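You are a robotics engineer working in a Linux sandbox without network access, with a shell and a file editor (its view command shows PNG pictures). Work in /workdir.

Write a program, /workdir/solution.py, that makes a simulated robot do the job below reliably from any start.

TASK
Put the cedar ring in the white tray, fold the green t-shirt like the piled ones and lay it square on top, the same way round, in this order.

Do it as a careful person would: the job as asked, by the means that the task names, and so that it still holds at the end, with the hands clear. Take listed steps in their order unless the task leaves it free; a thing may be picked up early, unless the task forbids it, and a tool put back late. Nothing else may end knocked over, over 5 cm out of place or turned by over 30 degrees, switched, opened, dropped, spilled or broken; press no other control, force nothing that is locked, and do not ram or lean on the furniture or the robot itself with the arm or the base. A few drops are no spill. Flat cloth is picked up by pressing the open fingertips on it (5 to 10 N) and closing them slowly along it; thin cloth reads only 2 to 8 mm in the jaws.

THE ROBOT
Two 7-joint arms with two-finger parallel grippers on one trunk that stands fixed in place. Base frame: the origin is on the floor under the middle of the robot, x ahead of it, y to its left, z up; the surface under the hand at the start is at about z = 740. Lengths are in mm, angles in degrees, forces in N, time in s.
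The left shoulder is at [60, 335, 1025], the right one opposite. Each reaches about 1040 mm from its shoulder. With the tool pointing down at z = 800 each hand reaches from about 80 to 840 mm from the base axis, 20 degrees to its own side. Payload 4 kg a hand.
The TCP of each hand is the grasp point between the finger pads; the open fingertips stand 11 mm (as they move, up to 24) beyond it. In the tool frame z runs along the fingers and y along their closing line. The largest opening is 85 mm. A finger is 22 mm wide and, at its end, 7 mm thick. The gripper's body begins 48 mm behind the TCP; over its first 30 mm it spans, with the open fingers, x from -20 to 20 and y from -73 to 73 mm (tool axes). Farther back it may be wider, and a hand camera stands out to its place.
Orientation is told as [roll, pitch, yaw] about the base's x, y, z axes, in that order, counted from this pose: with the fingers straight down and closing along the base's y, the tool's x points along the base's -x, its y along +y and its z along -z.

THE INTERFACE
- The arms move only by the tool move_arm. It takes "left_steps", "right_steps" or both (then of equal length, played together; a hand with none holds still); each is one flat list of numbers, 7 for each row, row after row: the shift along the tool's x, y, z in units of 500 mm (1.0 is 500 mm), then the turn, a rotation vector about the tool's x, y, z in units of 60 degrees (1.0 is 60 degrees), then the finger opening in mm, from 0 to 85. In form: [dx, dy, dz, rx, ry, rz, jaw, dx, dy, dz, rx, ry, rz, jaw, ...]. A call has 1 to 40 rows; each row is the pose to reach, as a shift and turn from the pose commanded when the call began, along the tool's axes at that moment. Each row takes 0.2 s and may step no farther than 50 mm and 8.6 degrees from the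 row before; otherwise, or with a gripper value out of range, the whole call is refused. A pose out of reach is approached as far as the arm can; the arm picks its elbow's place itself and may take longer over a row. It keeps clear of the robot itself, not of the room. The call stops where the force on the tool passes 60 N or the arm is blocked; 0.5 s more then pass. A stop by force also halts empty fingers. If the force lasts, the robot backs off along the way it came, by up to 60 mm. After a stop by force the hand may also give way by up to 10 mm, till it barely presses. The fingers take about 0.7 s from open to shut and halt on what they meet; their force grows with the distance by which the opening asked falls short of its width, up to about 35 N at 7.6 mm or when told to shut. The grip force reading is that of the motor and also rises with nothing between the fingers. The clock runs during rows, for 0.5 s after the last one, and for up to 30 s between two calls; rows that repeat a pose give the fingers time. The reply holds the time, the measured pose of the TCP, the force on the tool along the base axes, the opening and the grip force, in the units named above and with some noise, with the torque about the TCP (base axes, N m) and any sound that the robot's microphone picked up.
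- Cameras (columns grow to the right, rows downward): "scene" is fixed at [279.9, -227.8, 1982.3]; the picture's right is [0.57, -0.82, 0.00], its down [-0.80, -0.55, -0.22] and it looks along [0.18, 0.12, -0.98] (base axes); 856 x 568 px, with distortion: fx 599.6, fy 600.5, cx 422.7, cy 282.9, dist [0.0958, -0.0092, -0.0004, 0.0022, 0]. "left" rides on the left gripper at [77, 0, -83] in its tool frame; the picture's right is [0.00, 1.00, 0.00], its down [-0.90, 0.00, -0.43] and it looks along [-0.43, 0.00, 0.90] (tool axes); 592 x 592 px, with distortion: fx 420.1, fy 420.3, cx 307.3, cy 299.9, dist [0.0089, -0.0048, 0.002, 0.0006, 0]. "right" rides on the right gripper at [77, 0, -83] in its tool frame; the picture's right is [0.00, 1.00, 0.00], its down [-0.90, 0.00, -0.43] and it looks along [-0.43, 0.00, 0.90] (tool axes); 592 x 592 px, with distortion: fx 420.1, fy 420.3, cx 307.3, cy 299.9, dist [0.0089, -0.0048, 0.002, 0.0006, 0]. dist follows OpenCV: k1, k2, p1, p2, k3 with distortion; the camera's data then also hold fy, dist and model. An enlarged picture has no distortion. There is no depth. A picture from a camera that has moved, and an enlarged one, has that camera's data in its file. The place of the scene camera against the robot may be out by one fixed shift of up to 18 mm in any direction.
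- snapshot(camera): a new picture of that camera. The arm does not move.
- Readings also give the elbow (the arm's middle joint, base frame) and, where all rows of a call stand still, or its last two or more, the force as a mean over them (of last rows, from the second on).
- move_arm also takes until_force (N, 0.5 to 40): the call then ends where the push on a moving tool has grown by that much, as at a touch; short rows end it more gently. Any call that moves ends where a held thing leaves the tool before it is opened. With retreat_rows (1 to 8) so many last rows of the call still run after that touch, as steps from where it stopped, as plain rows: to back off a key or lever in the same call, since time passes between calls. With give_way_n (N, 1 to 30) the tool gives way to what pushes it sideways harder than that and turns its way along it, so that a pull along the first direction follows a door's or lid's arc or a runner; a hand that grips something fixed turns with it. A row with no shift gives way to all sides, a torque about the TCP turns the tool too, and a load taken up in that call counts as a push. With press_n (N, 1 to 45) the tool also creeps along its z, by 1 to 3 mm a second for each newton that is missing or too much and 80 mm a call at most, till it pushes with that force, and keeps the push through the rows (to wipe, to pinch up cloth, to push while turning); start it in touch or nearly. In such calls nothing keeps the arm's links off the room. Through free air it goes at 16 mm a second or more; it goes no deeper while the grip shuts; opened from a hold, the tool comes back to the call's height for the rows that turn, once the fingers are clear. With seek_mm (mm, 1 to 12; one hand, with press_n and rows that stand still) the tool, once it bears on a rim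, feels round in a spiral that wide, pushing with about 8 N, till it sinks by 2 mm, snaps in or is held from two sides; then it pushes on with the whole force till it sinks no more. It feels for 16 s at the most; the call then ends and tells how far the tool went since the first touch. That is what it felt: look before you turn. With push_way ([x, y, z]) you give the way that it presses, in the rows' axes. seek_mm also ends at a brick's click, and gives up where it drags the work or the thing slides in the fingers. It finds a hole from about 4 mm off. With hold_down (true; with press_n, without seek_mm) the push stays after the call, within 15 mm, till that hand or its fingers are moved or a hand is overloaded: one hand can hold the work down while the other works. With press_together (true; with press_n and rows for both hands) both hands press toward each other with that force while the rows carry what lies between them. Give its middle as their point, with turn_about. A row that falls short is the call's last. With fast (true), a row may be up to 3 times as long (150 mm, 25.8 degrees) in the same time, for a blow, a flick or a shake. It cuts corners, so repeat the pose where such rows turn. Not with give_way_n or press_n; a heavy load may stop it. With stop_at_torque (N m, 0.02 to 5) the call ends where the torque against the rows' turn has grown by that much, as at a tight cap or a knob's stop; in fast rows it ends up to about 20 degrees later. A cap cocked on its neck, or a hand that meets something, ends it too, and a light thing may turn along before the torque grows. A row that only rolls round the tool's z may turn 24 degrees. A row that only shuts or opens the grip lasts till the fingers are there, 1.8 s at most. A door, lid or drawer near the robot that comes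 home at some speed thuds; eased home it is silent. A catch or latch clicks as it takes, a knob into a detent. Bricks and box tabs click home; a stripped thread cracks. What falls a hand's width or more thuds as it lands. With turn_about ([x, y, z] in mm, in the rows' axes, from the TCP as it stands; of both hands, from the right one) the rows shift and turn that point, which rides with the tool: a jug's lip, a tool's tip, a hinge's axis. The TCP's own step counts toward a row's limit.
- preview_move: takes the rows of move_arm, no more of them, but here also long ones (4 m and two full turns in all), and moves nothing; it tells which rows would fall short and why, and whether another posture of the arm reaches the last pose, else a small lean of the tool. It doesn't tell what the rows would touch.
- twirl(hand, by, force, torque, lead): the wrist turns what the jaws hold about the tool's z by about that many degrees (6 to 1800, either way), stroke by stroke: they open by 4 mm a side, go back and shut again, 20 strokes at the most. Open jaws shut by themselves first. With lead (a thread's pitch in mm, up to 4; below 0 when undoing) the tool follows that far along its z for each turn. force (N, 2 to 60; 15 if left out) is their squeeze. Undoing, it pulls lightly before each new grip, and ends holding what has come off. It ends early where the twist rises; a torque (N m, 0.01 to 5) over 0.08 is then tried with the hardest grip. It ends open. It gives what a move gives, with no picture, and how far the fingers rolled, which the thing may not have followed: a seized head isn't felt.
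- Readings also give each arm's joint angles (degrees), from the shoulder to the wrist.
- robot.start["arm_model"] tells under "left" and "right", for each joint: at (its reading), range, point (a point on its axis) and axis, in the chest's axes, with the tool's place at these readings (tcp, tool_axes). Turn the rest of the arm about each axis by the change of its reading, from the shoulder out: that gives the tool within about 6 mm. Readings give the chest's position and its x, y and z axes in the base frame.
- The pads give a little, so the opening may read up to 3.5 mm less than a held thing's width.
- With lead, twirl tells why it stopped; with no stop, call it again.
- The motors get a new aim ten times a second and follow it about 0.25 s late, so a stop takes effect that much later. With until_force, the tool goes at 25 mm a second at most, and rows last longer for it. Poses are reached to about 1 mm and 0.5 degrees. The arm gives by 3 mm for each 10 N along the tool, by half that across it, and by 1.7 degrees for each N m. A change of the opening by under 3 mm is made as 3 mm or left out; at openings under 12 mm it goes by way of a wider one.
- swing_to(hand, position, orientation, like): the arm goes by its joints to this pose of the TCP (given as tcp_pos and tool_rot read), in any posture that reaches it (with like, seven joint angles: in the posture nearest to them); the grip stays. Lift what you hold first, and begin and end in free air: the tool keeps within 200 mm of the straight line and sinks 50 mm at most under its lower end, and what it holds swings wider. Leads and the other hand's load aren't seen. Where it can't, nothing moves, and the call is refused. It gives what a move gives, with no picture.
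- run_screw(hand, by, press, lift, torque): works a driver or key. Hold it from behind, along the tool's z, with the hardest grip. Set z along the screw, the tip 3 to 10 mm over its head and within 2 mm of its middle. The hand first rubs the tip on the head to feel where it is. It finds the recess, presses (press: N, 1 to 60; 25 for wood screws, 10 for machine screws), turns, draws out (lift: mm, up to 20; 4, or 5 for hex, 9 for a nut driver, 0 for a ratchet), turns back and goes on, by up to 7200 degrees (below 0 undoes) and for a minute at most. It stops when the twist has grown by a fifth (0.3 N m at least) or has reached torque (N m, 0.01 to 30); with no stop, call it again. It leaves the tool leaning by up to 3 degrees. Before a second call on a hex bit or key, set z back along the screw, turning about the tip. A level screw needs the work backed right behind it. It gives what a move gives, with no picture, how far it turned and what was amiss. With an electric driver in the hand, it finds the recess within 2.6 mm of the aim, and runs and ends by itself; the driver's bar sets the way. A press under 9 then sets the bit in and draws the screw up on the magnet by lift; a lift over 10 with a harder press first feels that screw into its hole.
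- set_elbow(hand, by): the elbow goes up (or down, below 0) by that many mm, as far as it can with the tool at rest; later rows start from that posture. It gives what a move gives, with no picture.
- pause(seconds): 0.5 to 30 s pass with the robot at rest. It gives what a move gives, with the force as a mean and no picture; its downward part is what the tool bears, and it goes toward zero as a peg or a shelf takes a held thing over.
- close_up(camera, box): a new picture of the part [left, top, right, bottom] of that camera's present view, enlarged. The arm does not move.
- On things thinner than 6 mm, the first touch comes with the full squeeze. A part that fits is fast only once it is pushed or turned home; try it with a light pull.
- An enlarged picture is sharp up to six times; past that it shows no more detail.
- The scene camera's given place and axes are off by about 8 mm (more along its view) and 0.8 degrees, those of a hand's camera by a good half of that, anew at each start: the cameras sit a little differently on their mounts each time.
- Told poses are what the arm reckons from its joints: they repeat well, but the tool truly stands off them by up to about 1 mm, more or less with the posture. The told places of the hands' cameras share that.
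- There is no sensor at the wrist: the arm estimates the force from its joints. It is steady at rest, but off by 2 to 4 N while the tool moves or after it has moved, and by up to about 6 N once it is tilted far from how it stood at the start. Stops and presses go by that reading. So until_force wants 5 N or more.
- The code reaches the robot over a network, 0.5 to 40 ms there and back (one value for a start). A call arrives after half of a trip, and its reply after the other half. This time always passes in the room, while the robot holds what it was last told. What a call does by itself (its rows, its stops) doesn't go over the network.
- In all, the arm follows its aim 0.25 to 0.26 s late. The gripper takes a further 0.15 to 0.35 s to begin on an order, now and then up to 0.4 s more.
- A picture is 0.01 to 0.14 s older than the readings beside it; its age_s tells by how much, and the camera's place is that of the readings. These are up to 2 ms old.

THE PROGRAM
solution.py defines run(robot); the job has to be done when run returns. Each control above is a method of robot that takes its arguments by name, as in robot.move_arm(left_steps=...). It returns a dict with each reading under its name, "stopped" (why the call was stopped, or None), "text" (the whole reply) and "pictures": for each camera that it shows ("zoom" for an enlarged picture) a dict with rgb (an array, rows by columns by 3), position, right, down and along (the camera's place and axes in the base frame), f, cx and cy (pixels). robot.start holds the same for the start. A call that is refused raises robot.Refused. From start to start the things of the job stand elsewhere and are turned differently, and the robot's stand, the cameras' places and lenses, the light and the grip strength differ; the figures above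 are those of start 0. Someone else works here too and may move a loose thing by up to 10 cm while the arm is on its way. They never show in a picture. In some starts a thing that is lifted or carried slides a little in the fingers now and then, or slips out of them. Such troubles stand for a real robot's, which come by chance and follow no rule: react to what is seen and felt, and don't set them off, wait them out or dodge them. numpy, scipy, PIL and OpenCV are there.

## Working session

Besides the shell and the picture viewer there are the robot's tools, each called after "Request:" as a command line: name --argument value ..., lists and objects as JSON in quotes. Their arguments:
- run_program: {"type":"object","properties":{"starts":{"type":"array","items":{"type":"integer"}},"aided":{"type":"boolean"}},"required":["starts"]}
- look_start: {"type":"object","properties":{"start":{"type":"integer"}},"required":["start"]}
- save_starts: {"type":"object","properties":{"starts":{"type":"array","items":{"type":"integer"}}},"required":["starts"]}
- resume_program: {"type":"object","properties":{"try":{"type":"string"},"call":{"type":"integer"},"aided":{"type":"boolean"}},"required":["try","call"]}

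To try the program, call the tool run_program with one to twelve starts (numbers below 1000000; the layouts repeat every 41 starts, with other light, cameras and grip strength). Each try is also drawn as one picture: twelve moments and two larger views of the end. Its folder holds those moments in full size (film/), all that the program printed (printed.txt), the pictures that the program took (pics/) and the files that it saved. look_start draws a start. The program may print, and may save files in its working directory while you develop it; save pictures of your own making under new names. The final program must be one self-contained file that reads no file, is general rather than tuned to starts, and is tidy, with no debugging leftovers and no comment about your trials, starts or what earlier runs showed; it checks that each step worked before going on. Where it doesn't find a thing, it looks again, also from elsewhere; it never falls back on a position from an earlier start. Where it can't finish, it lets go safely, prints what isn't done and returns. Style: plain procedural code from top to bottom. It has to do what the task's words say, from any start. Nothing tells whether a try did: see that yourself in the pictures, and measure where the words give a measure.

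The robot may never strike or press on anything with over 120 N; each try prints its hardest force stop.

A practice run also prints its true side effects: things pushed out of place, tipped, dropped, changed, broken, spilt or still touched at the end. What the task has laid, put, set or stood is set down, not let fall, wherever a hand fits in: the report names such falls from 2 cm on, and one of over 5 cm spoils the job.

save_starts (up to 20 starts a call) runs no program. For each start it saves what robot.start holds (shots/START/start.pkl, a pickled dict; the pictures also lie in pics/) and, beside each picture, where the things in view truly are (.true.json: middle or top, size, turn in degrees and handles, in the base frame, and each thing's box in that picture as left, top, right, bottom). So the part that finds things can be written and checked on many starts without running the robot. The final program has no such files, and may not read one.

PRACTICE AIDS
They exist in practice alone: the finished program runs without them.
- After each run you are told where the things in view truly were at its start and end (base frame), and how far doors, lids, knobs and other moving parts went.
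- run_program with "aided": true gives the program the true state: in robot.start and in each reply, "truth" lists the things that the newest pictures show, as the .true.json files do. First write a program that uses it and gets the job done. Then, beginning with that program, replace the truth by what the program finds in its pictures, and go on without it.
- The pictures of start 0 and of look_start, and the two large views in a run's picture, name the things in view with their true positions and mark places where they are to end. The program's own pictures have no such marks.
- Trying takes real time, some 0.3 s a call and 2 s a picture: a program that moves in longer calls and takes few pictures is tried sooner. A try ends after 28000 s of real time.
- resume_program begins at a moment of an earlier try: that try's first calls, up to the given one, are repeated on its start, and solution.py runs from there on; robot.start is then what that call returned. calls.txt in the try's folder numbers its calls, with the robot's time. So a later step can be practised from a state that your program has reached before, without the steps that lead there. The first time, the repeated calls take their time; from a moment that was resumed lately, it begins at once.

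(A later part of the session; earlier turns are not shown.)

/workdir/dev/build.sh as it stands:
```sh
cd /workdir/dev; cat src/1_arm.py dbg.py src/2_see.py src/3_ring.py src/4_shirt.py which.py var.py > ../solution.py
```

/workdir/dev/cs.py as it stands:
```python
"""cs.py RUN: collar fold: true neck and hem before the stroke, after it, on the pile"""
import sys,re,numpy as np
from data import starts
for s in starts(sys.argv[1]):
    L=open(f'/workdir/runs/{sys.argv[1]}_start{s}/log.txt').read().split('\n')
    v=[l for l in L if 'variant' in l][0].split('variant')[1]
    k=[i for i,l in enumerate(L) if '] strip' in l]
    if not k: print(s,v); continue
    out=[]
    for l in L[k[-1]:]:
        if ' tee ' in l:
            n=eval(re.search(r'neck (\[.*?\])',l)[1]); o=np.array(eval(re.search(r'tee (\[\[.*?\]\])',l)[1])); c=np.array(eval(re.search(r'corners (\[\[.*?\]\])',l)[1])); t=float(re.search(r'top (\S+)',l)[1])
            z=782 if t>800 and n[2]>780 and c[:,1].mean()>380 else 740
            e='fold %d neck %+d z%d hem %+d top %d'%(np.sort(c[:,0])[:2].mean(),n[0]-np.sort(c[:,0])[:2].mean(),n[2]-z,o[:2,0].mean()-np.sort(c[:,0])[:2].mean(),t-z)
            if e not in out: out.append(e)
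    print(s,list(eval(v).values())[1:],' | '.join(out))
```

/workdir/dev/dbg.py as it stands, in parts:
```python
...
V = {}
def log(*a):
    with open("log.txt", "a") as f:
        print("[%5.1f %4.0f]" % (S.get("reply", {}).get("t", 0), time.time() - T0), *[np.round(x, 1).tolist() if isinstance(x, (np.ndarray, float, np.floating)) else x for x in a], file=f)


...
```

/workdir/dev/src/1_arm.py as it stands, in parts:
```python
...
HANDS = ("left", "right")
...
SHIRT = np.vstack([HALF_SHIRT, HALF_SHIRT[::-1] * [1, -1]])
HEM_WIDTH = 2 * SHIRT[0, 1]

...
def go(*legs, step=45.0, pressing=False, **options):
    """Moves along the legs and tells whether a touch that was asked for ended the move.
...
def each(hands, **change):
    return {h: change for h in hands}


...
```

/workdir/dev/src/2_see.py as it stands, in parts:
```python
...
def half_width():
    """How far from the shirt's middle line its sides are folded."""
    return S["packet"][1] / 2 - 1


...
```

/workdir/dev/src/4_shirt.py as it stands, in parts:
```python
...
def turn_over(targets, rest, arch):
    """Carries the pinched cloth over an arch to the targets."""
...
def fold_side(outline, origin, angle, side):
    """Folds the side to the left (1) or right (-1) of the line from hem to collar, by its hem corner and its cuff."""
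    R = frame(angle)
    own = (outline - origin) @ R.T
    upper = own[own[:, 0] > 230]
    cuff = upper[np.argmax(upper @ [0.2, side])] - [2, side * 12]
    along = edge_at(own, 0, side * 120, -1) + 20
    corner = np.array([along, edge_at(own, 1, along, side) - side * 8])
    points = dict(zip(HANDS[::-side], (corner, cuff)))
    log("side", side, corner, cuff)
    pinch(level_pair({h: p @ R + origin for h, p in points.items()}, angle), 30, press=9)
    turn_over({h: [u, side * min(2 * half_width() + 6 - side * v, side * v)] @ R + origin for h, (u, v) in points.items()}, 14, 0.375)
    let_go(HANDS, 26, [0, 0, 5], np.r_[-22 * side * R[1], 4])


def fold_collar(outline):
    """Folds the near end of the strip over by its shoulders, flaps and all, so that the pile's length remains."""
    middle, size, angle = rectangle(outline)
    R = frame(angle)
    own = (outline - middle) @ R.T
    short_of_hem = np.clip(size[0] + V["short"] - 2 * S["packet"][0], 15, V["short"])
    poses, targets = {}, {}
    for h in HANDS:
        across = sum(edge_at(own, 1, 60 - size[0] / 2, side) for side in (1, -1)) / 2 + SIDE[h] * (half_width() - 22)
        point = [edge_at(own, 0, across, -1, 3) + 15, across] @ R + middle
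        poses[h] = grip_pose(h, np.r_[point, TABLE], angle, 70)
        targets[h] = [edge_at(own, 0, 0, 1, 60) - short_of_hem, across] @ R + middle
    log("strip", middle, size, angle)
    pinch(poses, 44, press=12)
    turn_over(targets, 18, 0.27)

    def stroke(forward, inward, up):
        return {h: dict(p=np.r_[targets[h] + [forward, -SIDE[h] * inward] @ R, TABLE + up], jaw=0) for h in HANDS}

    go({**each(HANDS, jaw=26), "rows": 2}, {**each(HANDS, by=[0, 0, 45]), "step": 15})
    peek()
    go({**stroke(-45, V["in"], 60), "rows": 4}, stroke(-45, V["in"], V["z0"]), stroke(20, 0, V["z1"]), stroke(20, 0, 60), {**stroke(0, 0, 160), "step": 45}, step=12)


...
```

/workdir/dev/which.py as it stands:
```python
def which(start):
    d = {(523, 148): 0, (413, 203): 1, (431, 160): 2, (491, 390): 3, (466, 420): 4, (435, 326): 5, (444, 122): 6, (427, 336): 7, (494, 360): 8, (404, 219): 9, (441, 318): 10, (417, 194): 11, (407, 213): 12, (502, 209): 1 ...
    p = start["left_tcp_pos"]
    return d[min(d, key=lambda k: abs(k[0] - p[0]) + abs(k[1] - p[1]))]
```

```bash
cd /workdir/dev; python - <<'E'
p='src/4_shirt.py'; s=open(p).read()
def rep(a,b):
    global s
    assert s.count(a)==1,a
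    s=s.replace(a,b)
rep('''    turn_over({h: [u, side * min(2 * half_width() + 6 - side * v, side * v)] @ R + origin''','''    crease = half_width() + 3 + side * NECK_ASIDE
    turn_over({h: [u, side * min(2 * crease - side * v, side * v)] @ R + origin''')
rep('turn_over(targets, 18, 0.27)','turn_over(targets, 18, V["arch"])')
rep('''    go({**stroke(-45, V["in"], 60), "rows": 4}, stroke(-45, V["in"], V["z0"]), stroke(20, 0, V["z1"]), stroke(20, 0, 60), {**stroke(0, 0, 160), "step": 45}, step=12)
''','''    for inward, up, far in V["strokes"]:
        go({**stroke(-45, inward, 60), "rows": 4, "step": 25}, stroke(-45, inward, up), stroke(far, inward, up - 6), stroke(far, inward, 60), step=12)
    go(each(HANDS, by=[0, 0, 100]))
''')
open(p,'w').write(s)
p='src/1_arm.py'; s=open(p).read()
rep('HEM_WIDTH = 2 * SHIRT[0, 1]','HEM_WIDTH, NECK_ASIDE = 2 * SHIRT[0, 1], 3.0')
open(p,'w').write(s)
E
cat > var.py <<'E'


DEFAULT = dict(reject=0, short=43)
A, B = {"arch": 0.13, "strokes": [(-2, 33, 24), (26, 36, 24)]}, {"arch": 0.19, "strokes": [(0, 33, 34)]}


def accept():
    return True


def variant(robot):
    global MOST_STEPS
    MOST_STEPS = 10
    V.update(DEFAULT)
    V.update(A if which(robot.start) in (13, 23, 6, 7, 14, 9) else B)
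    log("variant", V)
E
sh build.sh; python m7.py 13 3 8 23 2>&1 | tail
```

```text
13 [0. 0. 0.]
  time 271 100
3 [-100.  100.    0.]
  time 268 99
8 [ 50. 150.   0.]
  time 267 98
23 [ 50. 100.   0.]
  time 274 100
```

Request:
run_program --starts '[13,23,6,7,14,9,2,3,11,4,8,0]' --aided true

```text
start 13: the program ran to its end; ended at 283 s after 110 calls; force stops 0; side effects: none; picture: runs/032_start13/film.png
truly, at the start (base frame, mm): cedar ring middle [485.0, 455.0, 790.0], turned -81.0 degrees; tee tray top [717.0, -460.0, 744.0], turned -90.0 degrees; green t-shirt middle [568.0, 4.0, 772.0], its own corners (two of the hem, then the upper outer ends) [[489.0, 0.0, 741.0], [561.0, 9.0, 741.0], [617.0, -94.0, 741.0], [513.0, 81.0, 741.0]], the middle of its top edge [652.0, -18.0, 745.0], 20% lying open; folded orange t-shirt middle [486.0, 460.0, 771.0], turned -89.0 degrees; folded red t-shirt middle [485.0, 452.0, 750.0], turned -91.0 degrees; blue shorts middle [721.0, 430.0, 775.0], its own corners (two of the hem, then the upper outer ends) [[672.0, 446.0, 745.0], [714.0, 330.0, 745.0], [755.0, 379.0, 745.0], [752.0, 423.0, 745.0]], the middle of its top edge [815.0, 459.0, 749.0], 26% lying open; tub middle [717.0, 430.0, 777.0], turned -90.0 degrees
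truly, at the end (base frame, mm): cedar ring middle [701.0, -470.0, 752.0], turned -79.0 degrees; tee tray top [717.0, -460.0, 744.0], turned -90.0 degrees; green t-shirt middle [469.0, 459.0, 796.0], its own corners (two of the hem, then the upper outer ends) [[584.0, 484.0, 798.0], [575.0, 440.0, 792.0], [470.0, 499.0, 803.0], [432.0, 456.0, 786.0]], the middle of its top edge [571.0, 468.0, 791.0], 25% lying open; cedar block middle [445.0, -485.0, 779.0], turned -73.0 degrees; brush middle [520.0, -485.0, 784.0], turned -88.0 degrees; folded grey shorts middle [486.0, -482.0, 763.0], turned -89.0 degrees; folded black shorts middle [473.0, -492.0, 747.0], turned -91.0 degrees

start 23: the program ran to its end; ended at 366 s after 140 calls; force stops 0; side effects: none; picture: runs/032_start23/film.png
truly, at the start (base frame, mm): cedar ring middle [535.0, 555.0, 790.0], turned -81.0 degrees; tee tray top [767.0, -360.0, 744.0], turned -90.0 degrees; green t-shirt middle [618.0, 104.0, 772.0], its own corners (two of the hem, then the upper outer ends) [[539.0, 99.0, 741.0], [611.0, 108.0, 741.0], [667.0, 6.0, 741.0], [563.0, 181.0, 741.0]], the middle of its top edge [702.0, 82.0, 745.0], 20% lying open; folded orange t-shirt middle [536.0, 560.0, 771.0], turned -89.0 degrees; cedar block middle [495.0, -385.0, 779.0], turned -73.0 degrees; folded red t-shirt middle [535.0, 552.0, 750.0], turned -91.0 degrees; folded grey shorts middle [536.0, -382.0, 763.0], turned -89.0 degrees; brush middle [570.0, -385.0, 784.0], turned -88.0 degrees; folded black shorts middle [523.0, -392.0, 747.0], turned -91.0 degrees
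truly, at the end (base frame, mm): cedar ring middle [740.0, -363.0, 752.0], turned -75.0 degrees; tee tray top [767.0, -360.0, 744.0], turned -90.0 degrees; green t-shirt middle [733.0, 59.0, 746.0], its own corners (two of the hem, then the upper outer ends) [[581.0, 134.0, 742.0], [757.0, 327.0, 751.0], [617.0, 139.0, 760.0], [687.0, -170.0, 743.0]], the middle of its top edge [727.0, -91.0, 752.0], 53% lying open; candelabra leaflet middle [979.0, -175.0, 873.0], turned -90.0 degrees; box leaflet middle [979.0, 345.0, 873.0], turned -90.0 degrees; blue shorts middle [771.0, 529.0, 775.0], its own corners (two of the hem, then the upper outer ends) [[722.0, 546.0, 745.0], [764.0, 430.0, 745.0], [805.0, 478.0, 745.0], [802.0, 523.0, 745.0]], the middle of its top edge [865.0, 559.0, 749.0], 26% lying open; tub middle [767.0, 530.0, 777.0], turned -90.0 degrees; white tray middle [767.0, -360.0, 765.0], turned -90.0 degrees; brush middle [570.0, -385.0, 784.0], turned -88.0 degrees; folded grey shorts middle [536.0, -382.0, 763.0], turned -89.0 degrees; folded orange t-shirt middle [536.0, 560.0, 771.0], turned -89.0 degrees; folded black shorts middle [523.0, -392.0, 747.0], turned -91.0 degrees; folded red t-shirt middle [535.0, 552.0, 750.0], turned -91.0 degrees; cedar block middle [495.0, -385.0, 779.0], turned -73.0 degrees
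Not done: folding the shirt and laying it on the pile (the shirt does not come out neat)

start 6: the program ran to its end; ended at 279 s after 111 calls; force stops 0; side effects: none; picture: runs/032_start6/film.png
truly, at the start (base frame, mm): cedar ring middle [435.0, 405.0, 790.0], turned -81.0 degrees; tee tray top [667.0, -510.0, 744.0], turned -90.0 degrees; green t-shirt middle [518.0, -46.0, 772.0], its own corners (two of the hem, then the upper outer ends) [[439.0, -51.0, 741.0], [511.0, -42.0, 741.0], [567.0, -144.0, 741.0], [463.0, 31.0, 741.0]], the middle of its top edge [602.0, -68.0, 745.0], 20% lying open; folded orange t-shirt middle [436.0, 410.0, 771.0], turned -89.0 degrees; folded red t-shirt middle [435.0, 402.0, 750.0], turned -91.0 degrees; cedar block middle [395.0, -535.0, 779.0], turned -73.0 degrees; blue shorts middle [671.0, 379.0, 775.0], its own corners (two of the hem, then the upper outer ends) [[622.0, 396.0, 745.0], [664.0, 280.0, 745.0], [705.0, 328.0, 745.0], [702.0, 373.0, 745.0]], the middle of its top edge [765.0, 409.0, 749.0], 26% lying open; brush middle [470.0, -535.0, 784.0], turned -88.0 degrees
truly, at the end (base frame, mm): cedar ring middle [645.0, -518.0, 752.0], turned -76.0 degrees; tee tray top [667.0, -510.0, 744.0], turned -90.0 degrees; green t-shirt middle [423.0, 410.0, 795.0], its own corners (two of the hem, then the upper outer ends) [[531.0, 432.0, 787.0], [527.0, 392.0, 791.0], [426.0, 437.0, 802.0], [450.0, 389.0, 790.0]], the middle of its top edge [523.0, 422.0, 792.0], 25% lying open; cedar block middle [395.0, -535.0, 779.0], turned -73.0 degrees; brush middle [470.0, -535.0, 784.0], turned -88.0 degrees; folded grey shorts middle [436.0, -532.0, 763.0], turned -89.0 degrees;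 folded black shorts middle [423.0, -542.0, 747.0], turned -91.0 degrees; white tray middle [667.0, -510.0, 765.0], turned -90.0 degrees

start 7: the program ran to its end; ended at 275 s after 111 calls; force stops 0; side effects: none; picture: runs/032_start7/film.png
truly, at the start (base frame, mm): cedar ring middle [435.0, 605.0, 790.0], turned -81.0 degrees; tee tray top [667.0, -310.0, 744.0], turned -90.0 degrees; green t-shirt middle [512.0, 136.0, 772.0], its own corners (two of the hem, then the upper outer ends) [[591.0, 140.0, 741.0], [519.0, 131.0, 741.0], [463.0, 234.0, 741.0], [567.0, 59.0, 741.0]], the middle of its top edge [428.0, 158.0, 745.0], 20% lying open
truly, at the end (base frame, mm): cedar ring middle [647.0, -311.0, 752.0], turned -77.0 degrees; tee tray top [667.0, -310.0, 744.0], turned -90.0 degrees; green t-shirt middle [430.0, 608.0, 795.0], its own corners (two of the hem, then the upper outer ends) [[528.0, 635.0, 787.0], [530.0, 584.0, 792.0], [430.0, 626.0, 797.0], [455.0, 552.0, 793.0]], the middle of its top edge [525.0, 622.0, 788.0], 25% lying open; cedar block middle [395.0, -335.0, 779.0], turned -73.0 degrees; brush middle [470.0, -335.0, 784.0], turned -88.0 degrees; folded grey shorts middle [436.0, -332.0, 763.0], turned -89.0 degrees; folded black shorts middle [423.0, -342.0, 747.0], turned -91.0 degrees; white tray middle [667.0, -310.0, 765.0], turned -90.0 degrees

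start 14: the program ran to its end; ended at 347 s after 134 calls; force stops 0; side effects: none; picture: runs/032_start14/film.png
truly, at the start (base frame, mm): cedar ring middle [535.0, 455.0, 790.0], turned -81.0 degrees; tee tray top [767.0, -460.0, 744.0], turned -90.0 degrees; green t-shirt middle [612.0, -14.0, 772.0], its own corners (two of the hem, then the upper outer ends) [[691.0, -10.0, 741.0], [619.0, -19.0, 741.0], [563.0, 84.0, 741.0], [667.0, -91.0, 741.0]], the middle of its top edge [528.0, 8.0, 745.0], 20% lying open; folded orange t-shirt middle [536.0, 460.0, 771.0], turned -89.0 degrees; cedar block middle [495.0, -485.0, 779.0], turned -73.0 degrees; folded red t-shirt middle [535.0, 452.0, 750.0], turned -91.0 degrees; folded grey shorts middle [536.0, -482.0, 763.0], turned -89.0 degrees
truly, at the end (base frame, mm): cedar ring middle [749.0, -449.0, 752.0], turned -75.0 degrees; tee tray top [767.0, -460.0, 744.0], turned -90.0 degrees; green t-shirt middle [633.0, 3.0, 749.0], its own corners (two of the hem, then the upper outer ends) [[812.0, -124.0, 746.0], [860.0, 102.0, 749.0], [587.0, 149.0, 747.0], [481.0, -66.0, 756.0]], the middle of its top edge [490.0, 20.0, 742.0], 71% lying open; box leaflet middle [979.0, 245.0, 873.0], turned -90.0 degrees; candelabra leaflet middle [979.0, -275.0, 873.0], turned -90.0 degrees; blue shorts middle [771.0, 429.0, 775.0], its own corners (two of the hem, then the upper outer ends) [[722.0, 446.0, 745.0], [764.0, 330.0, 745.0], [805.0, 378.0, 745.0], [802.0, 423.0, 745.0]], the middle of its top edge [865.0, 459.0, 749.0], 26% lying open; tub middle [767.0, 430.0, 777.0], turned -90.0 degrees; white tray middle [767.0, -460.0, 765.0], turned -90.0 degrees; brush middle [570.0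, -485.0, 784.0], turned -88.0 degrees; folded orange t-shirt middle [536.0, 460.0, 771.0], turned -89.0 degrees
Not done: folding the shirt and laying it on the pile (the shirt does not come out neat)

start 9: the program ran to its end; ended at 272 s after 109 calls; force stops 0; side effects: none; picture: runs/032_start9/film.png
truly, at the start (base frame, mm): cedar ring middle [535.0, 505.0, 790.0], turned -81.0 degrees; tee tray top [767.0, -410.0, 744.0], turned -90.0 degrees; green t-shirt middle [612.0, 36.0, 772.0], its own corners (two of the hem, then the upper outer ends) [[691.0, 40.0, 741.0], [619.0, 31.0, 741.0], [563.0, 134.0, 741.0], [667.0, -41.0, 741.0]], the middle of its top edge [528.0, 58.0, 745.0], 20% lying open; brush middle [570.0, -435.0, 784.0], turned -88.0 degrees; cedar block middle [495.0, -435.0, 779.0], turned -73.0 degrees; folded grey shorts middle [536.0, -432.0, 763.0], turned -89.0 degrees; folded black shorts middle [523.0, -442.0, 747.0], turned -91.0 degrees
truly, at the end (base frame, mm): cedar ring middle [749.0, -411.0, 752.0], turned -76.0 degrees; tee tray top [767.0, -410.0, 744.0], turned -90.0 degrees; green t-shirt middle [518.0, 509.0, 796.0], its own corners (two of the hem, then the upper outer ends) [[615.0, 543.0, 791.0], [608.0, 483.0, 791.0], [531.0, 530.0, 798.0], [543.0, 481.0, 787.0]], the middle of its top edge [626.0, 513.0, 783.0], 27% lying open; cedar block middle [495.0, -435.0, 779.0], turned -73.0 degrees; brush middle [570.0, -435.0, 784.0], turned -88.0 degrees; folded grey shorts middle [536.0, -432.0, 763.0], turned -89.0 degrees; folded black shorts middle [523.0, -442.0, 747.0], turned -91.0 degrees

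start 2: the program ran to its end; ended at 399 s after 155 calls; force stops 0; side effects: none; picture: runs/032_start2/film.png
truly, at the start (base frame, mm): cedar ring middle [435.0, 455.0, 790.0], turned -81.0 degrees; tee tray top [667.0, -460.0, 744.0], turned -90.0 degrees; green t-shirt middle [518.0, 4.0, 772.0], its own corners (two of the hem, then the upper outer ends) [[439.0, -1.0, 741.0], [511.0, 8.0, 741.0], [567.0, -94.0, 741.0], [463.0, 81.0, 741.0]], the middle of its top edge [602.0, -18.0, 745.0], 20% lying open; folded orange t-shirt middle [436.0, 460.0, 771.0], turned -89.0 degrees; folded red t-shirt middle [435.0, 452.0, 750.0], turned -91.0 degrees
truly, at the end (base frame, mm): cedar ring middle [650.0, -459.0, 752.0], turned -75.0 degrees; tee tray top [667.0, -460.0, 744.0], turned -90.0 degrees; green t-shirt middle [630.0, -33.0, 749.0], its own corners (two of the hem, then the upper outer ends) [[701.0, 145.0, 742.0], [477.0, 60.0, 742.0], [626.0, -215.0, 743.0], [550.0, 31.0, 742.0]], the middle of its top edge [680.0, -187.0, 742.0], 51% lying open; candelabra leaflet middle [879.0, -275.0, 873.0], turned -90.0 degrees; box leaflet middle [879.0, 245.0, 873.0], turned -90.0 degrees; blue shorts middle [671.0, 429.0, 775.0], its own corners (two of the hem, then the upper outer ends) [[622.0, 446.0, 745.0], [664.0, 330.0, 745.0], [705.0, 378.0, 745.0], [702.0, 423.0, 745.0]], the middle of its top edge [765.0, 459.0, 749.0], 26% lying open; white tray middle [667.0, -460.0, 765.0], turned -90.0 degrees; tub middle [667.0, 430.0, 777.0], turned -90.0 degrees; brush middle [470.0, -485.0, 784.0], turned -88.0 degrees; folded grey shorts middle [436.0, -482.0, 763.0], turned -89.0 degrees; folded black shorts middle [423.0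, -492.0, 747.0], turned -91.0 degrees; folded orange t-shirt middle [436.0, 460.0, 771.0], turned -89.0 degrees; cedar block middle [395.0, -485.0, 779.0], turned -73.0 degrees; folded red t-shirt middle [435.0, 452.0, 750.0], turned -91.0 degrees
Setback: the ring is no longer there
Setback: the ring is no longer there
Setback: stopped in row 4 (left hand): the held thing left the tool; the commanded pose is now the measured one
Not done: folding the shirt and laying it on the pile (the shirt does not come out neat)

start 3: the program ran to its end; ended at 291 s after 113 calls; force stops 0; side effects: none; picture: runs/032_start3/film.png
truly, at the start (base frame, mm): cedar ring middle [385.0, 555.0, 790.0], turned -81.0 degrees; tee tray top [617.0, -360.0, 744.0], turned -90.0 degrees; green t-shirt middle [468.0, 104.0, 772.0], its own corners (two of the hem, then the upper outer ends) [[389.0, 100.0, 741.0], [461.0, 109.0, 741.0], [517.0, 6.0, 741.0], [413.0, 181.0, 741.0]], the middle of its top edge [552.0, 82.0, 745.0], 20% lying open; blue shorts middle [621.0, 530.0, 775.0], its own corners (two of the hem, then the upper outer ends) [[572.0, 546.0, 745.0], [614.0, 430.0, 745.0], [655.0, 478.0, 745.0], [652.0, 523.0, 745.0]], the middle of its top edge [715.0, 559.0, 749.0], 26% lying open; folded orange t-shirt middle [386.0, 560.0, 771.0], turned -89.0 degrees; tub middle [617.0, 530.0, 777.0], turned -90.0 degrees; folded red t-shirt middle [385.0, 552.0, 750.0], turned -91.0 degrees; box leaflet middle [829.0, 345.0, 873.0], turned -90.0 degrees
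truly, at the end (base frame, mm): cedar ring middle [594.0, -355.0, 752.0], turned -76.0 degrees; tee tray top [617.0, -360.0, 744.0], turned -90.0 degrees; green t-shirt middle [374.0, 558.0, 795.0], its own corners (two of the hem, then the upper outer ends) [[453.0, 564.0, 788.0], [466.0, 538.0, 791.0], [378.0, 600.0, 800.0], [422.0, 534.0, 796.0]], the middle of its top edge [493.0, 551.0, 783.0], 25% lying open; brush middle [420.0, -385.0, 784.0], turned -88.0 degrees; cedar block middle [345.0, -385.0, 779.0], turned -73.0 degrees; folded grey shorts middle [386.0, -382.0, 763.0], turned -89.0 degrees; folded black shorts middle [373.0, -392.0, 747.0], turned -91.0 degrees; white tray middle [617.0, -360.0, 765.0], turned -90.0 degrees

start 11: the program ran to its end; ended at 314 s after 127 calls; force stops 0; side effects: none; picture: runs/032_start11/film.png
truly, at the start (base frame, mm): cedar ring middle [435.0, 505.0, 790.0], turned -81.0 degrees; tee tray top [667.0, -410.0, 744.0], turned -90.0 degrees; green t-shirt middle [518.0, 54.0, 772.0], its own corners (two of the hem, then the upper outer ends) [[439.0, 49.0, 741.0], [511.0, 58.0, 741.0], [567.0, -44.0, 741.0], [463.0, 131.0, 741.0]], the middle of its top edge [602.0, 32.0, 745.0], 20% lying open; brush middle [470.0, -435.0, 784.0], turned -88.0 degrees; cedar block middle [395.0, -435.0, 779.0], turned -73.0 degrees; folded grey shorts middle [436.0, -432.0, 763.0], turned -89.0 degrees; folded black shorts middle [423.0, -442.0, 747.0], turned -91.0 degrees
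truly, at the end (base frame, mm): cedar ring middle [646.0, -410.0, 752.0], turned -74.0 degrees; tee tray top [667.0, -410.0, 744.0], turned -90.0 degrees; green t-shirt middle [422.0, 508.0, 795.0], its own corners (two of the hem, then the upper outer ends) [[516.0, 515.0, 787.0], [512.0, 470.0, 790.0], [450.0, 536.0, 796.0], [466.0, 496.0, 796.0]], the middle of its top edge [534.0, 514.0, 783.0], 26% lying open; cedar block middle [395.0, -435.0, 779.0], turned -73.0 degrees; brush middle [470.0, -435.0, 784.0], turned -88.0 degrees; folded grey shorts middle [436.0, -432.0, 763.0], turned -89.0 degrees; folded black shorts middle [423.0, -442.0, 747.0], turned -91.0 degrees; white tray middle [667.0, -410.0, 765.0], turned -90.0 degrees
Setback: stopped in row 5 (right hand): the held thing left the tool; the commanded pose is now the measured one

start 4: the program ran to its end; ended at 289 s after 113 calls; force stops 0; side effects: none; picture: runs/032_start4/film.png
truly, at the start (base frame, mm): cedar ring middle [385.0, 605.0, 790.0], turned -81.0 degrees; tee tray top [617.0, -310.0, 744.0], turned -90.0 degrees; green t-shirt middle [468.0, 154.0, 772.0], its own corners (two of the hem, then the upper outer ends) [[389.0, 150.0, 741.0], [461.0, 159.0, 741.0], [517.0, 56.0, 741.0], [413.0, 231.0, 741.0]], the middle of its top edge [552.0, 132.0, 745.0], 20% lying open; folded orange t-shirt middle [386.0, 610.0, 771.0], turned -89.0 degrees; blue shorts middle [621.0, 580.0, 775.0], its own corners (two of the hem, then the upper outer ends) [[572.0, 596.0, 745.0], [614.0, 480.0, 745.0], [655.0, 528.0, 745.0], [652.0, 573.0, 745.0]], the middle of its top edge [715.0, 609.0, 749.0], 26% lying open; folded red t-shirt middle [385.0, 602.0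, 750.0], turned -91.0 degrees; tub middle [617.0, 580.0, 777.0], turned -90.0 degrees; box leaflet middle [829.0, 395.0, 873.0], turned -90.0 degrees; brush middle [420.0, -335.0, 784.0], turned -88.0 degrees; cedar block middle [345.0, -335.0, 779.0], turned -73.0 degrees
truly, at the end (base frame, mm): cedar ring middle [596.0, -303.0, 752.0], turned -76.0 degrees; tee tray top [617.0, -310.0, 744.0], turned -90.0 degrees; green t-shirt middle [374.0, 614.0, 796.0], its own corners (two of the hem, then the upper outer ends) [[439.0, 606.0, 790.0], [452.0, 585.0, 789.0], [376.0, 660.0, 806.0], [417.0, 568.0, 794.0]], the middle of its top edge [481.0, 606.0, 794.0], 24% lying open; brush middle [420.0, -335.0, 784.0], turned -88.0 degrees; cedar block middle [345.0, -335.0, 779.0], turned -73.0 degrees; folded grey shorts middle [386.0, -332.0, 763.0], turned -89.0 degrees; folded black shorts middle [373.0, -342.0, 747.0], turned -91.0 degrees; white tray middle [617.0, -310.0, 765.0], turned -90.0 degrees

start 8: the program ran to its end; ended at 354 s after 132 calls; force stops 0; side effects: none; picture: runs/032_start8/film.png
truly, at the start (base frame, mm): cedar ring middle [535.0, 605.0, 790.0], turned -81.0 degrees; tee tray top [767.0, -310.0, 744.0], turned -90.0 degrees; green t-shirt middle [612.0, 136.0, 772.0], its own corners (two of the hem, then the upper outer ends) [[691.0, 140.0, 741.0], [619.0, 131.0, 741.0], [563.0, 234.0, 741.0], [667.0, 59.0, 741.0]], the middle of its top edge [528.0, 158.0, 745.0], 20% lying open; folded orange t-shirt middle [536.0, 610.0, 771.0], turned -89.0 degrees; folded red t-shirt middle [535.0, 602.0, 750.0], turned -91.0 degrees; cedar block middle [495.0, -335.0, 779.0], turned -73.0 degrees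; brush middle [570.0, -335.0, 784.0], turned -88.0 degrees; folded grey shorts middle [536.0, -332.0, 763.0], turned -89.0 degrees; folded black shorts middle [523.0, -342.0, 747.0], turned -91.0 degrees
truly, at the end (base frame, mm): cedar ring middle [747.0, -323.0, 752.0], turned -76.0 degrees; tee tray top [767.0, -310.0, 744.0], turned -90.0 degrees; green t-shirt middle [707.0, 138.0, 746.0], its own corners (two of the hem, then the upper outer ends) [[490.0, -4.0, 744.0], [528.0, 297.0, 742.0], [789.0, 356.0, 746.0], [794.0, -95.0, 748.0]], the middle of its top edge [723.0, 126.0, 746.0], 69% lying open; box leaflet middle [979.0, 395.0, 873.0], turned -90.0 degrees; candelabra leaflet middle [979.0, -125.0, 873.0], turned -90.0 degrees; blue shorts middle [771.0, 579.0, 775.0], its own corners (two of the hem, then the upper outer ends) [[722.0, 596.0, 745.0], [764.0, 480.0, 745.0], [805.0, 528.0, 745.0], [802.0, 573.0, 745.0]], the middle of its top edge [865.0, 609.0, 749.0], 26% lying open; white tray middle [767.0, -310.0, 765.0], turned -90.0 degrees; tub middle [767.0, 580.0, 777.0], turned -90.0 degrees; brush middle [570.0, -335.0, 784.0], turned -88.0 degrees; folded grey shorts middle [536.0, -332.0, 763.0], turned -89.0 degrees; folded orange t-shirt middle [536.0, 610.0, 771.0], turned -89.0 degrees; folded black shorts middle [523.0, -342.0, 747.0], turned -91.0 degrees; folded red t-shirt middle [535.0, 602.0, 750.0], turned -91.0 degrees; cedar block middle [495.0, -335.0, 779.0], turned -73.0 degrees
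Not done: folding the shirt and laying it on the pile (the shirt does not come out neat)

start 0: the program ran to its end; ended at 268 s after 108 calls; force stops 0; side effects: none; picture: runs/032_start0/film.png
truly, at the start (base frame, mm): cedar ring middle [485.0, 405.0, 790.0], turned -81.0 degrees; tee tray top [717.0, -510.0, 744.0], turned -90.0 degrees; green t-shirt middle [562.0, -64.0, 772.0], its own corners (two of the hem, then the upper outer ends) [[641.0, -60.0, 741.0], [569.0, -69.0, 741.0], [513.0, 34.0, 741.0], [617.0, -141.0, 741.0]], the middle of its top edge [478.0, -42.0, 745.0], 20% lying open; folded orange t-shirt middle [486.0, 410.0, 771.0], turned -89.0 degrees; folded red t-shirt middle [485.0, 402.0, 750.0], turned -91.0 degrees; blue shorts middle [721.0, 379.0, 775.0], its own corners (two of the hem, then the upper outer ends) [[672.0, 396.0, 745.0], [714.0, 280.0, 745.0], [755.0, 328.0, 745.0], [752.0, 373.0, 745.0]], the middle of its top edge [815.0, 409.0, 749.0], 26% lying open; tub middle [717.0, 380.0, 777.0], turned -90.0 degrees; cedar block middle [445.0, -535.0, 779.0], turned -73.0 degrees
truly, at the end (base frame, mm): cedar ring middle [696.0, -509.0, 752.0], turned -76.0 degrees; tee tray top [717.0, -510.0, 744.0], turned -90.0 degrees; green t-shirt middle [471.0, 411.0, 796.0], its own corners (two of the hem, then the upper outer ends) [[570.0, 434.0, 785.0], [575.0, 378.0, 790.0], [472.0, 439.0, 792.0], [461.0, 402.0, 791.0]], the middle of its top edge [579.0, 417.0, 787.0], 25% lying open; cedar block middle [445.0, -535.0, 779.0], turned -73.0 degrees; brush middle [520.0, -535.0, 784.0], turned -88.0 degrees; folded grey shorts middle [486.0, -532.0, 763.0], turned -89.0 degrees; folded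 black shorts middle [473.0, -542.0, 747.0], turned -91.0 degrees
```

```bash
cd /workdir/dev; python seq.py 032; sed -i 's/print(s,list(eval(v).values())\[1:\],/print(s,/' cs.py; python cs.py 032; python neck.py 032; python pp.py 032 13,23,6,7,14,9,2,3,11,4,8,0
```

```text
0 | 19 draw | 21 tips | 17 hem | 7 S1 | 5 S-1 | 5 447x180 COLLAR | 14 219x190 STACK result [-5.4, 2.8] [212.2, 191.9] 1.8 done
2 !ring is no longer there !ring is no longer there | 18 draw | 20 tips | 15 hem | 6 S1 | 5 S-1 | 5 436x175 COLLAR | 14 220x184 STACK !row 4 (left hand): held thing left tool draw | 17 207x233 draw | 20 draw | 19 tips !shirt does not come out neat
3 | 18 draw | 20 tips | 18 hem | 8 S1 | 7 S-1 | 7 438x171 COLLAR | 16 223x175 STACK result [3.2, -2.2] [224.6, 172.5] -1.8 done
4 | 18 draw | 20 tips | 15 hem | 9 S1 | 7 S-1 | 9 411x175 COLLAR | 15 221x182 STACK result [-3.7, 5.2] [211.5, 175.8] -0.9 done
6 | 18 draw | 21 tips | 18 hem | 9 S1 | 6 S-1 | 6 434x174 COLLAR | 15 210x183 STACK result [-2.7, -2.1] [208.7, 180.3] -1.9 done
7 | 18 draw | 21 tips | 16 hem | 9 S1 | 5 S-1 | 4 441x182 COLLAR | 14 215x187 STACK result [1.6, 1.0] [209.4, 186.0] -0.8 done
8 | 19 draw | 21 tips | 18 hem | 8 S1 | 6 S-1 | 5 438x178 COLLAR | 15 212x185 draw | 18 draw | 20 tips | 16 tips !shirt does not come out neat
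9 | 18 draw | 21 tips | 16 hem | 5 S1 | 4 S-1 | 3 448x194 COLLAR | 15 223x201 STACK result [-7.0, -1.4] [220.1, 200.9] 3.2 done
11 !row 5 (right hand): held thing left tool | 18 draw | 20 tips | 18 hem | 8 S1 | 6 S-1 | 5 439x182 COLLAR | 14 223x189 STACK result [-3.3, -1.3] [223.4, 186.2] -1.8 done
13 | 18 draw | 19 tips | 19 hem | 6 S1 | 6 S-1 | 4 444x182 COLLAR | 14 219x191 STACK result [-3.0, -4.2] [210.5, 185.1] -1.8 done
14 | 18 draw | 20 tips | 18 hem | 7 S1 | 5 S-1 | 8 444x171 COLLAR | 15 217x185 draw | 20 draw | 20 tips | 20 hem !shirt does not come out neat
23 | 18 draw | 20 tips | 18 hem | 7 S1 | 5 S-1 | 5 445x179 COLLAR | 14 216x194 STACK result [-7.9, 0.2] [206.6, 189.3] -0.6 | 16 226x208 draw | 21 draw | 20 tips !shirt does not come out neat
0 fold 605 neck +189 z17 hem +184 top 48 | fold 605 neck +191 z13 hem +184 top 40 | fold 382 neck +196 z5 hem +190 top 50
2 fold 556 neck +187 z23 hem +187 top 47 | fold 557 neck +191 z10 hem +186 top 35 | fold 372 neck +174 z7 hem +188 top 75 | fold 486 neck +107 z2 hem +111 top 86 | fold 431 neck +126 z5 hem +43 top 57
3 fold 519 neck +166 z32 hem +169 top 45 | fold 519 neck +206 z9 hem +169 top 45 | fold 281 neck +211 z1 hem +178 top 41
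4 fold 507 neck +155 z33 hem +153 top 49 | fold 507 neck +201 z14 hem +153 top 45 | fold 283 neck +197 z12 hem +162 top 45
6 fold 571 neck +142 z27 hem +196 top 46 | fold 571 neck +191 z12 hem +196 top 44 | fold 330 neck +192 z10 hem +198 top 54
7 fold 561 neck +135 z27 hem +184 top 50 | fold 561 neck +186 z15 hem +183 top 43 | fold 342 neck +182 z6 hem +186 top 46
8 fold 659 neck +153 z25 hem +179 top 48 | fold 699 neck +160 z31 hem +174 top 47 | fold 530 neck +98 z46 hem -1 top 64 | fold 553 neck +35 z2 hem +52 top 55 | fold 558 neck +26 z2 hem +184 top 29
9 fold 673 neck +142 z26 hem +181 top 53 | fold 673 neck +194 z11 hem +181 top 44 | fold 430 neck +195 z1 hem +181 top 43
11 fold 544 neck +166 z33 hem +184 top 47 | fold 544 neck +202 z18 hem +184 top 35 | fold 327 neck +206 z1 hem +186 top 42
13 fold 615 neck +144 z23 hem +196 top 46 | fold 615 neck +187 z15 hem +196 top 41 | fold 383 neck +188 z9 hem +196 top 42
14 fold 673 neck +144 z28 hem +200 top 48 | fold 673 neck +167 z43 hem +201 top 50 | fold 533 neck +149 z44 hem +43 top 79 | fold 533 neck +43 z7 hem +99 top 61 | fold 550 neck +249 z9 hem +127 top 36
23 fold 680 neck +144 z30 hem +188 top 57 | fold 680 neck +168 z38 hem +188 top 54 | fold 430 neck +192 z5 hem +186 top 49 | fold 540 neck +134 z14 hem +34 top 68 | fold 516 neck +43 z19 hem +59 top 59
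032 0 -0 +1 +4 strip+0 PILE-2 z5 top50 |
032 2 +8 +3 +9 strip+11
032 3 -12 -12 -6 strip-13 PILE-4 z1 top41 |
032 4 -10 -9 -6 strip-5 PILE-9 z12 top45 |
032 6 -7 +2 +5 strip+7 PILE+15 z10 top54 |
032 7 +5 +10 +11 strip+12 PILE+11 z6 top46 |
032 8 -5 +7 +11 strip+11
032 9 +0 -0 -3 strip-4 PILE-6 z1 top43 |
032 11 +7 +10 +11 strip+12 PILE+7 z1 top42 |
032 13 +0 -0 +0 strip+3 PILE+12 z9 top42 |
032 14 -8 +2 +3 strip+14
032 23 -4 -2 +0 strip+0 PILE-0 z5 top49 |
```

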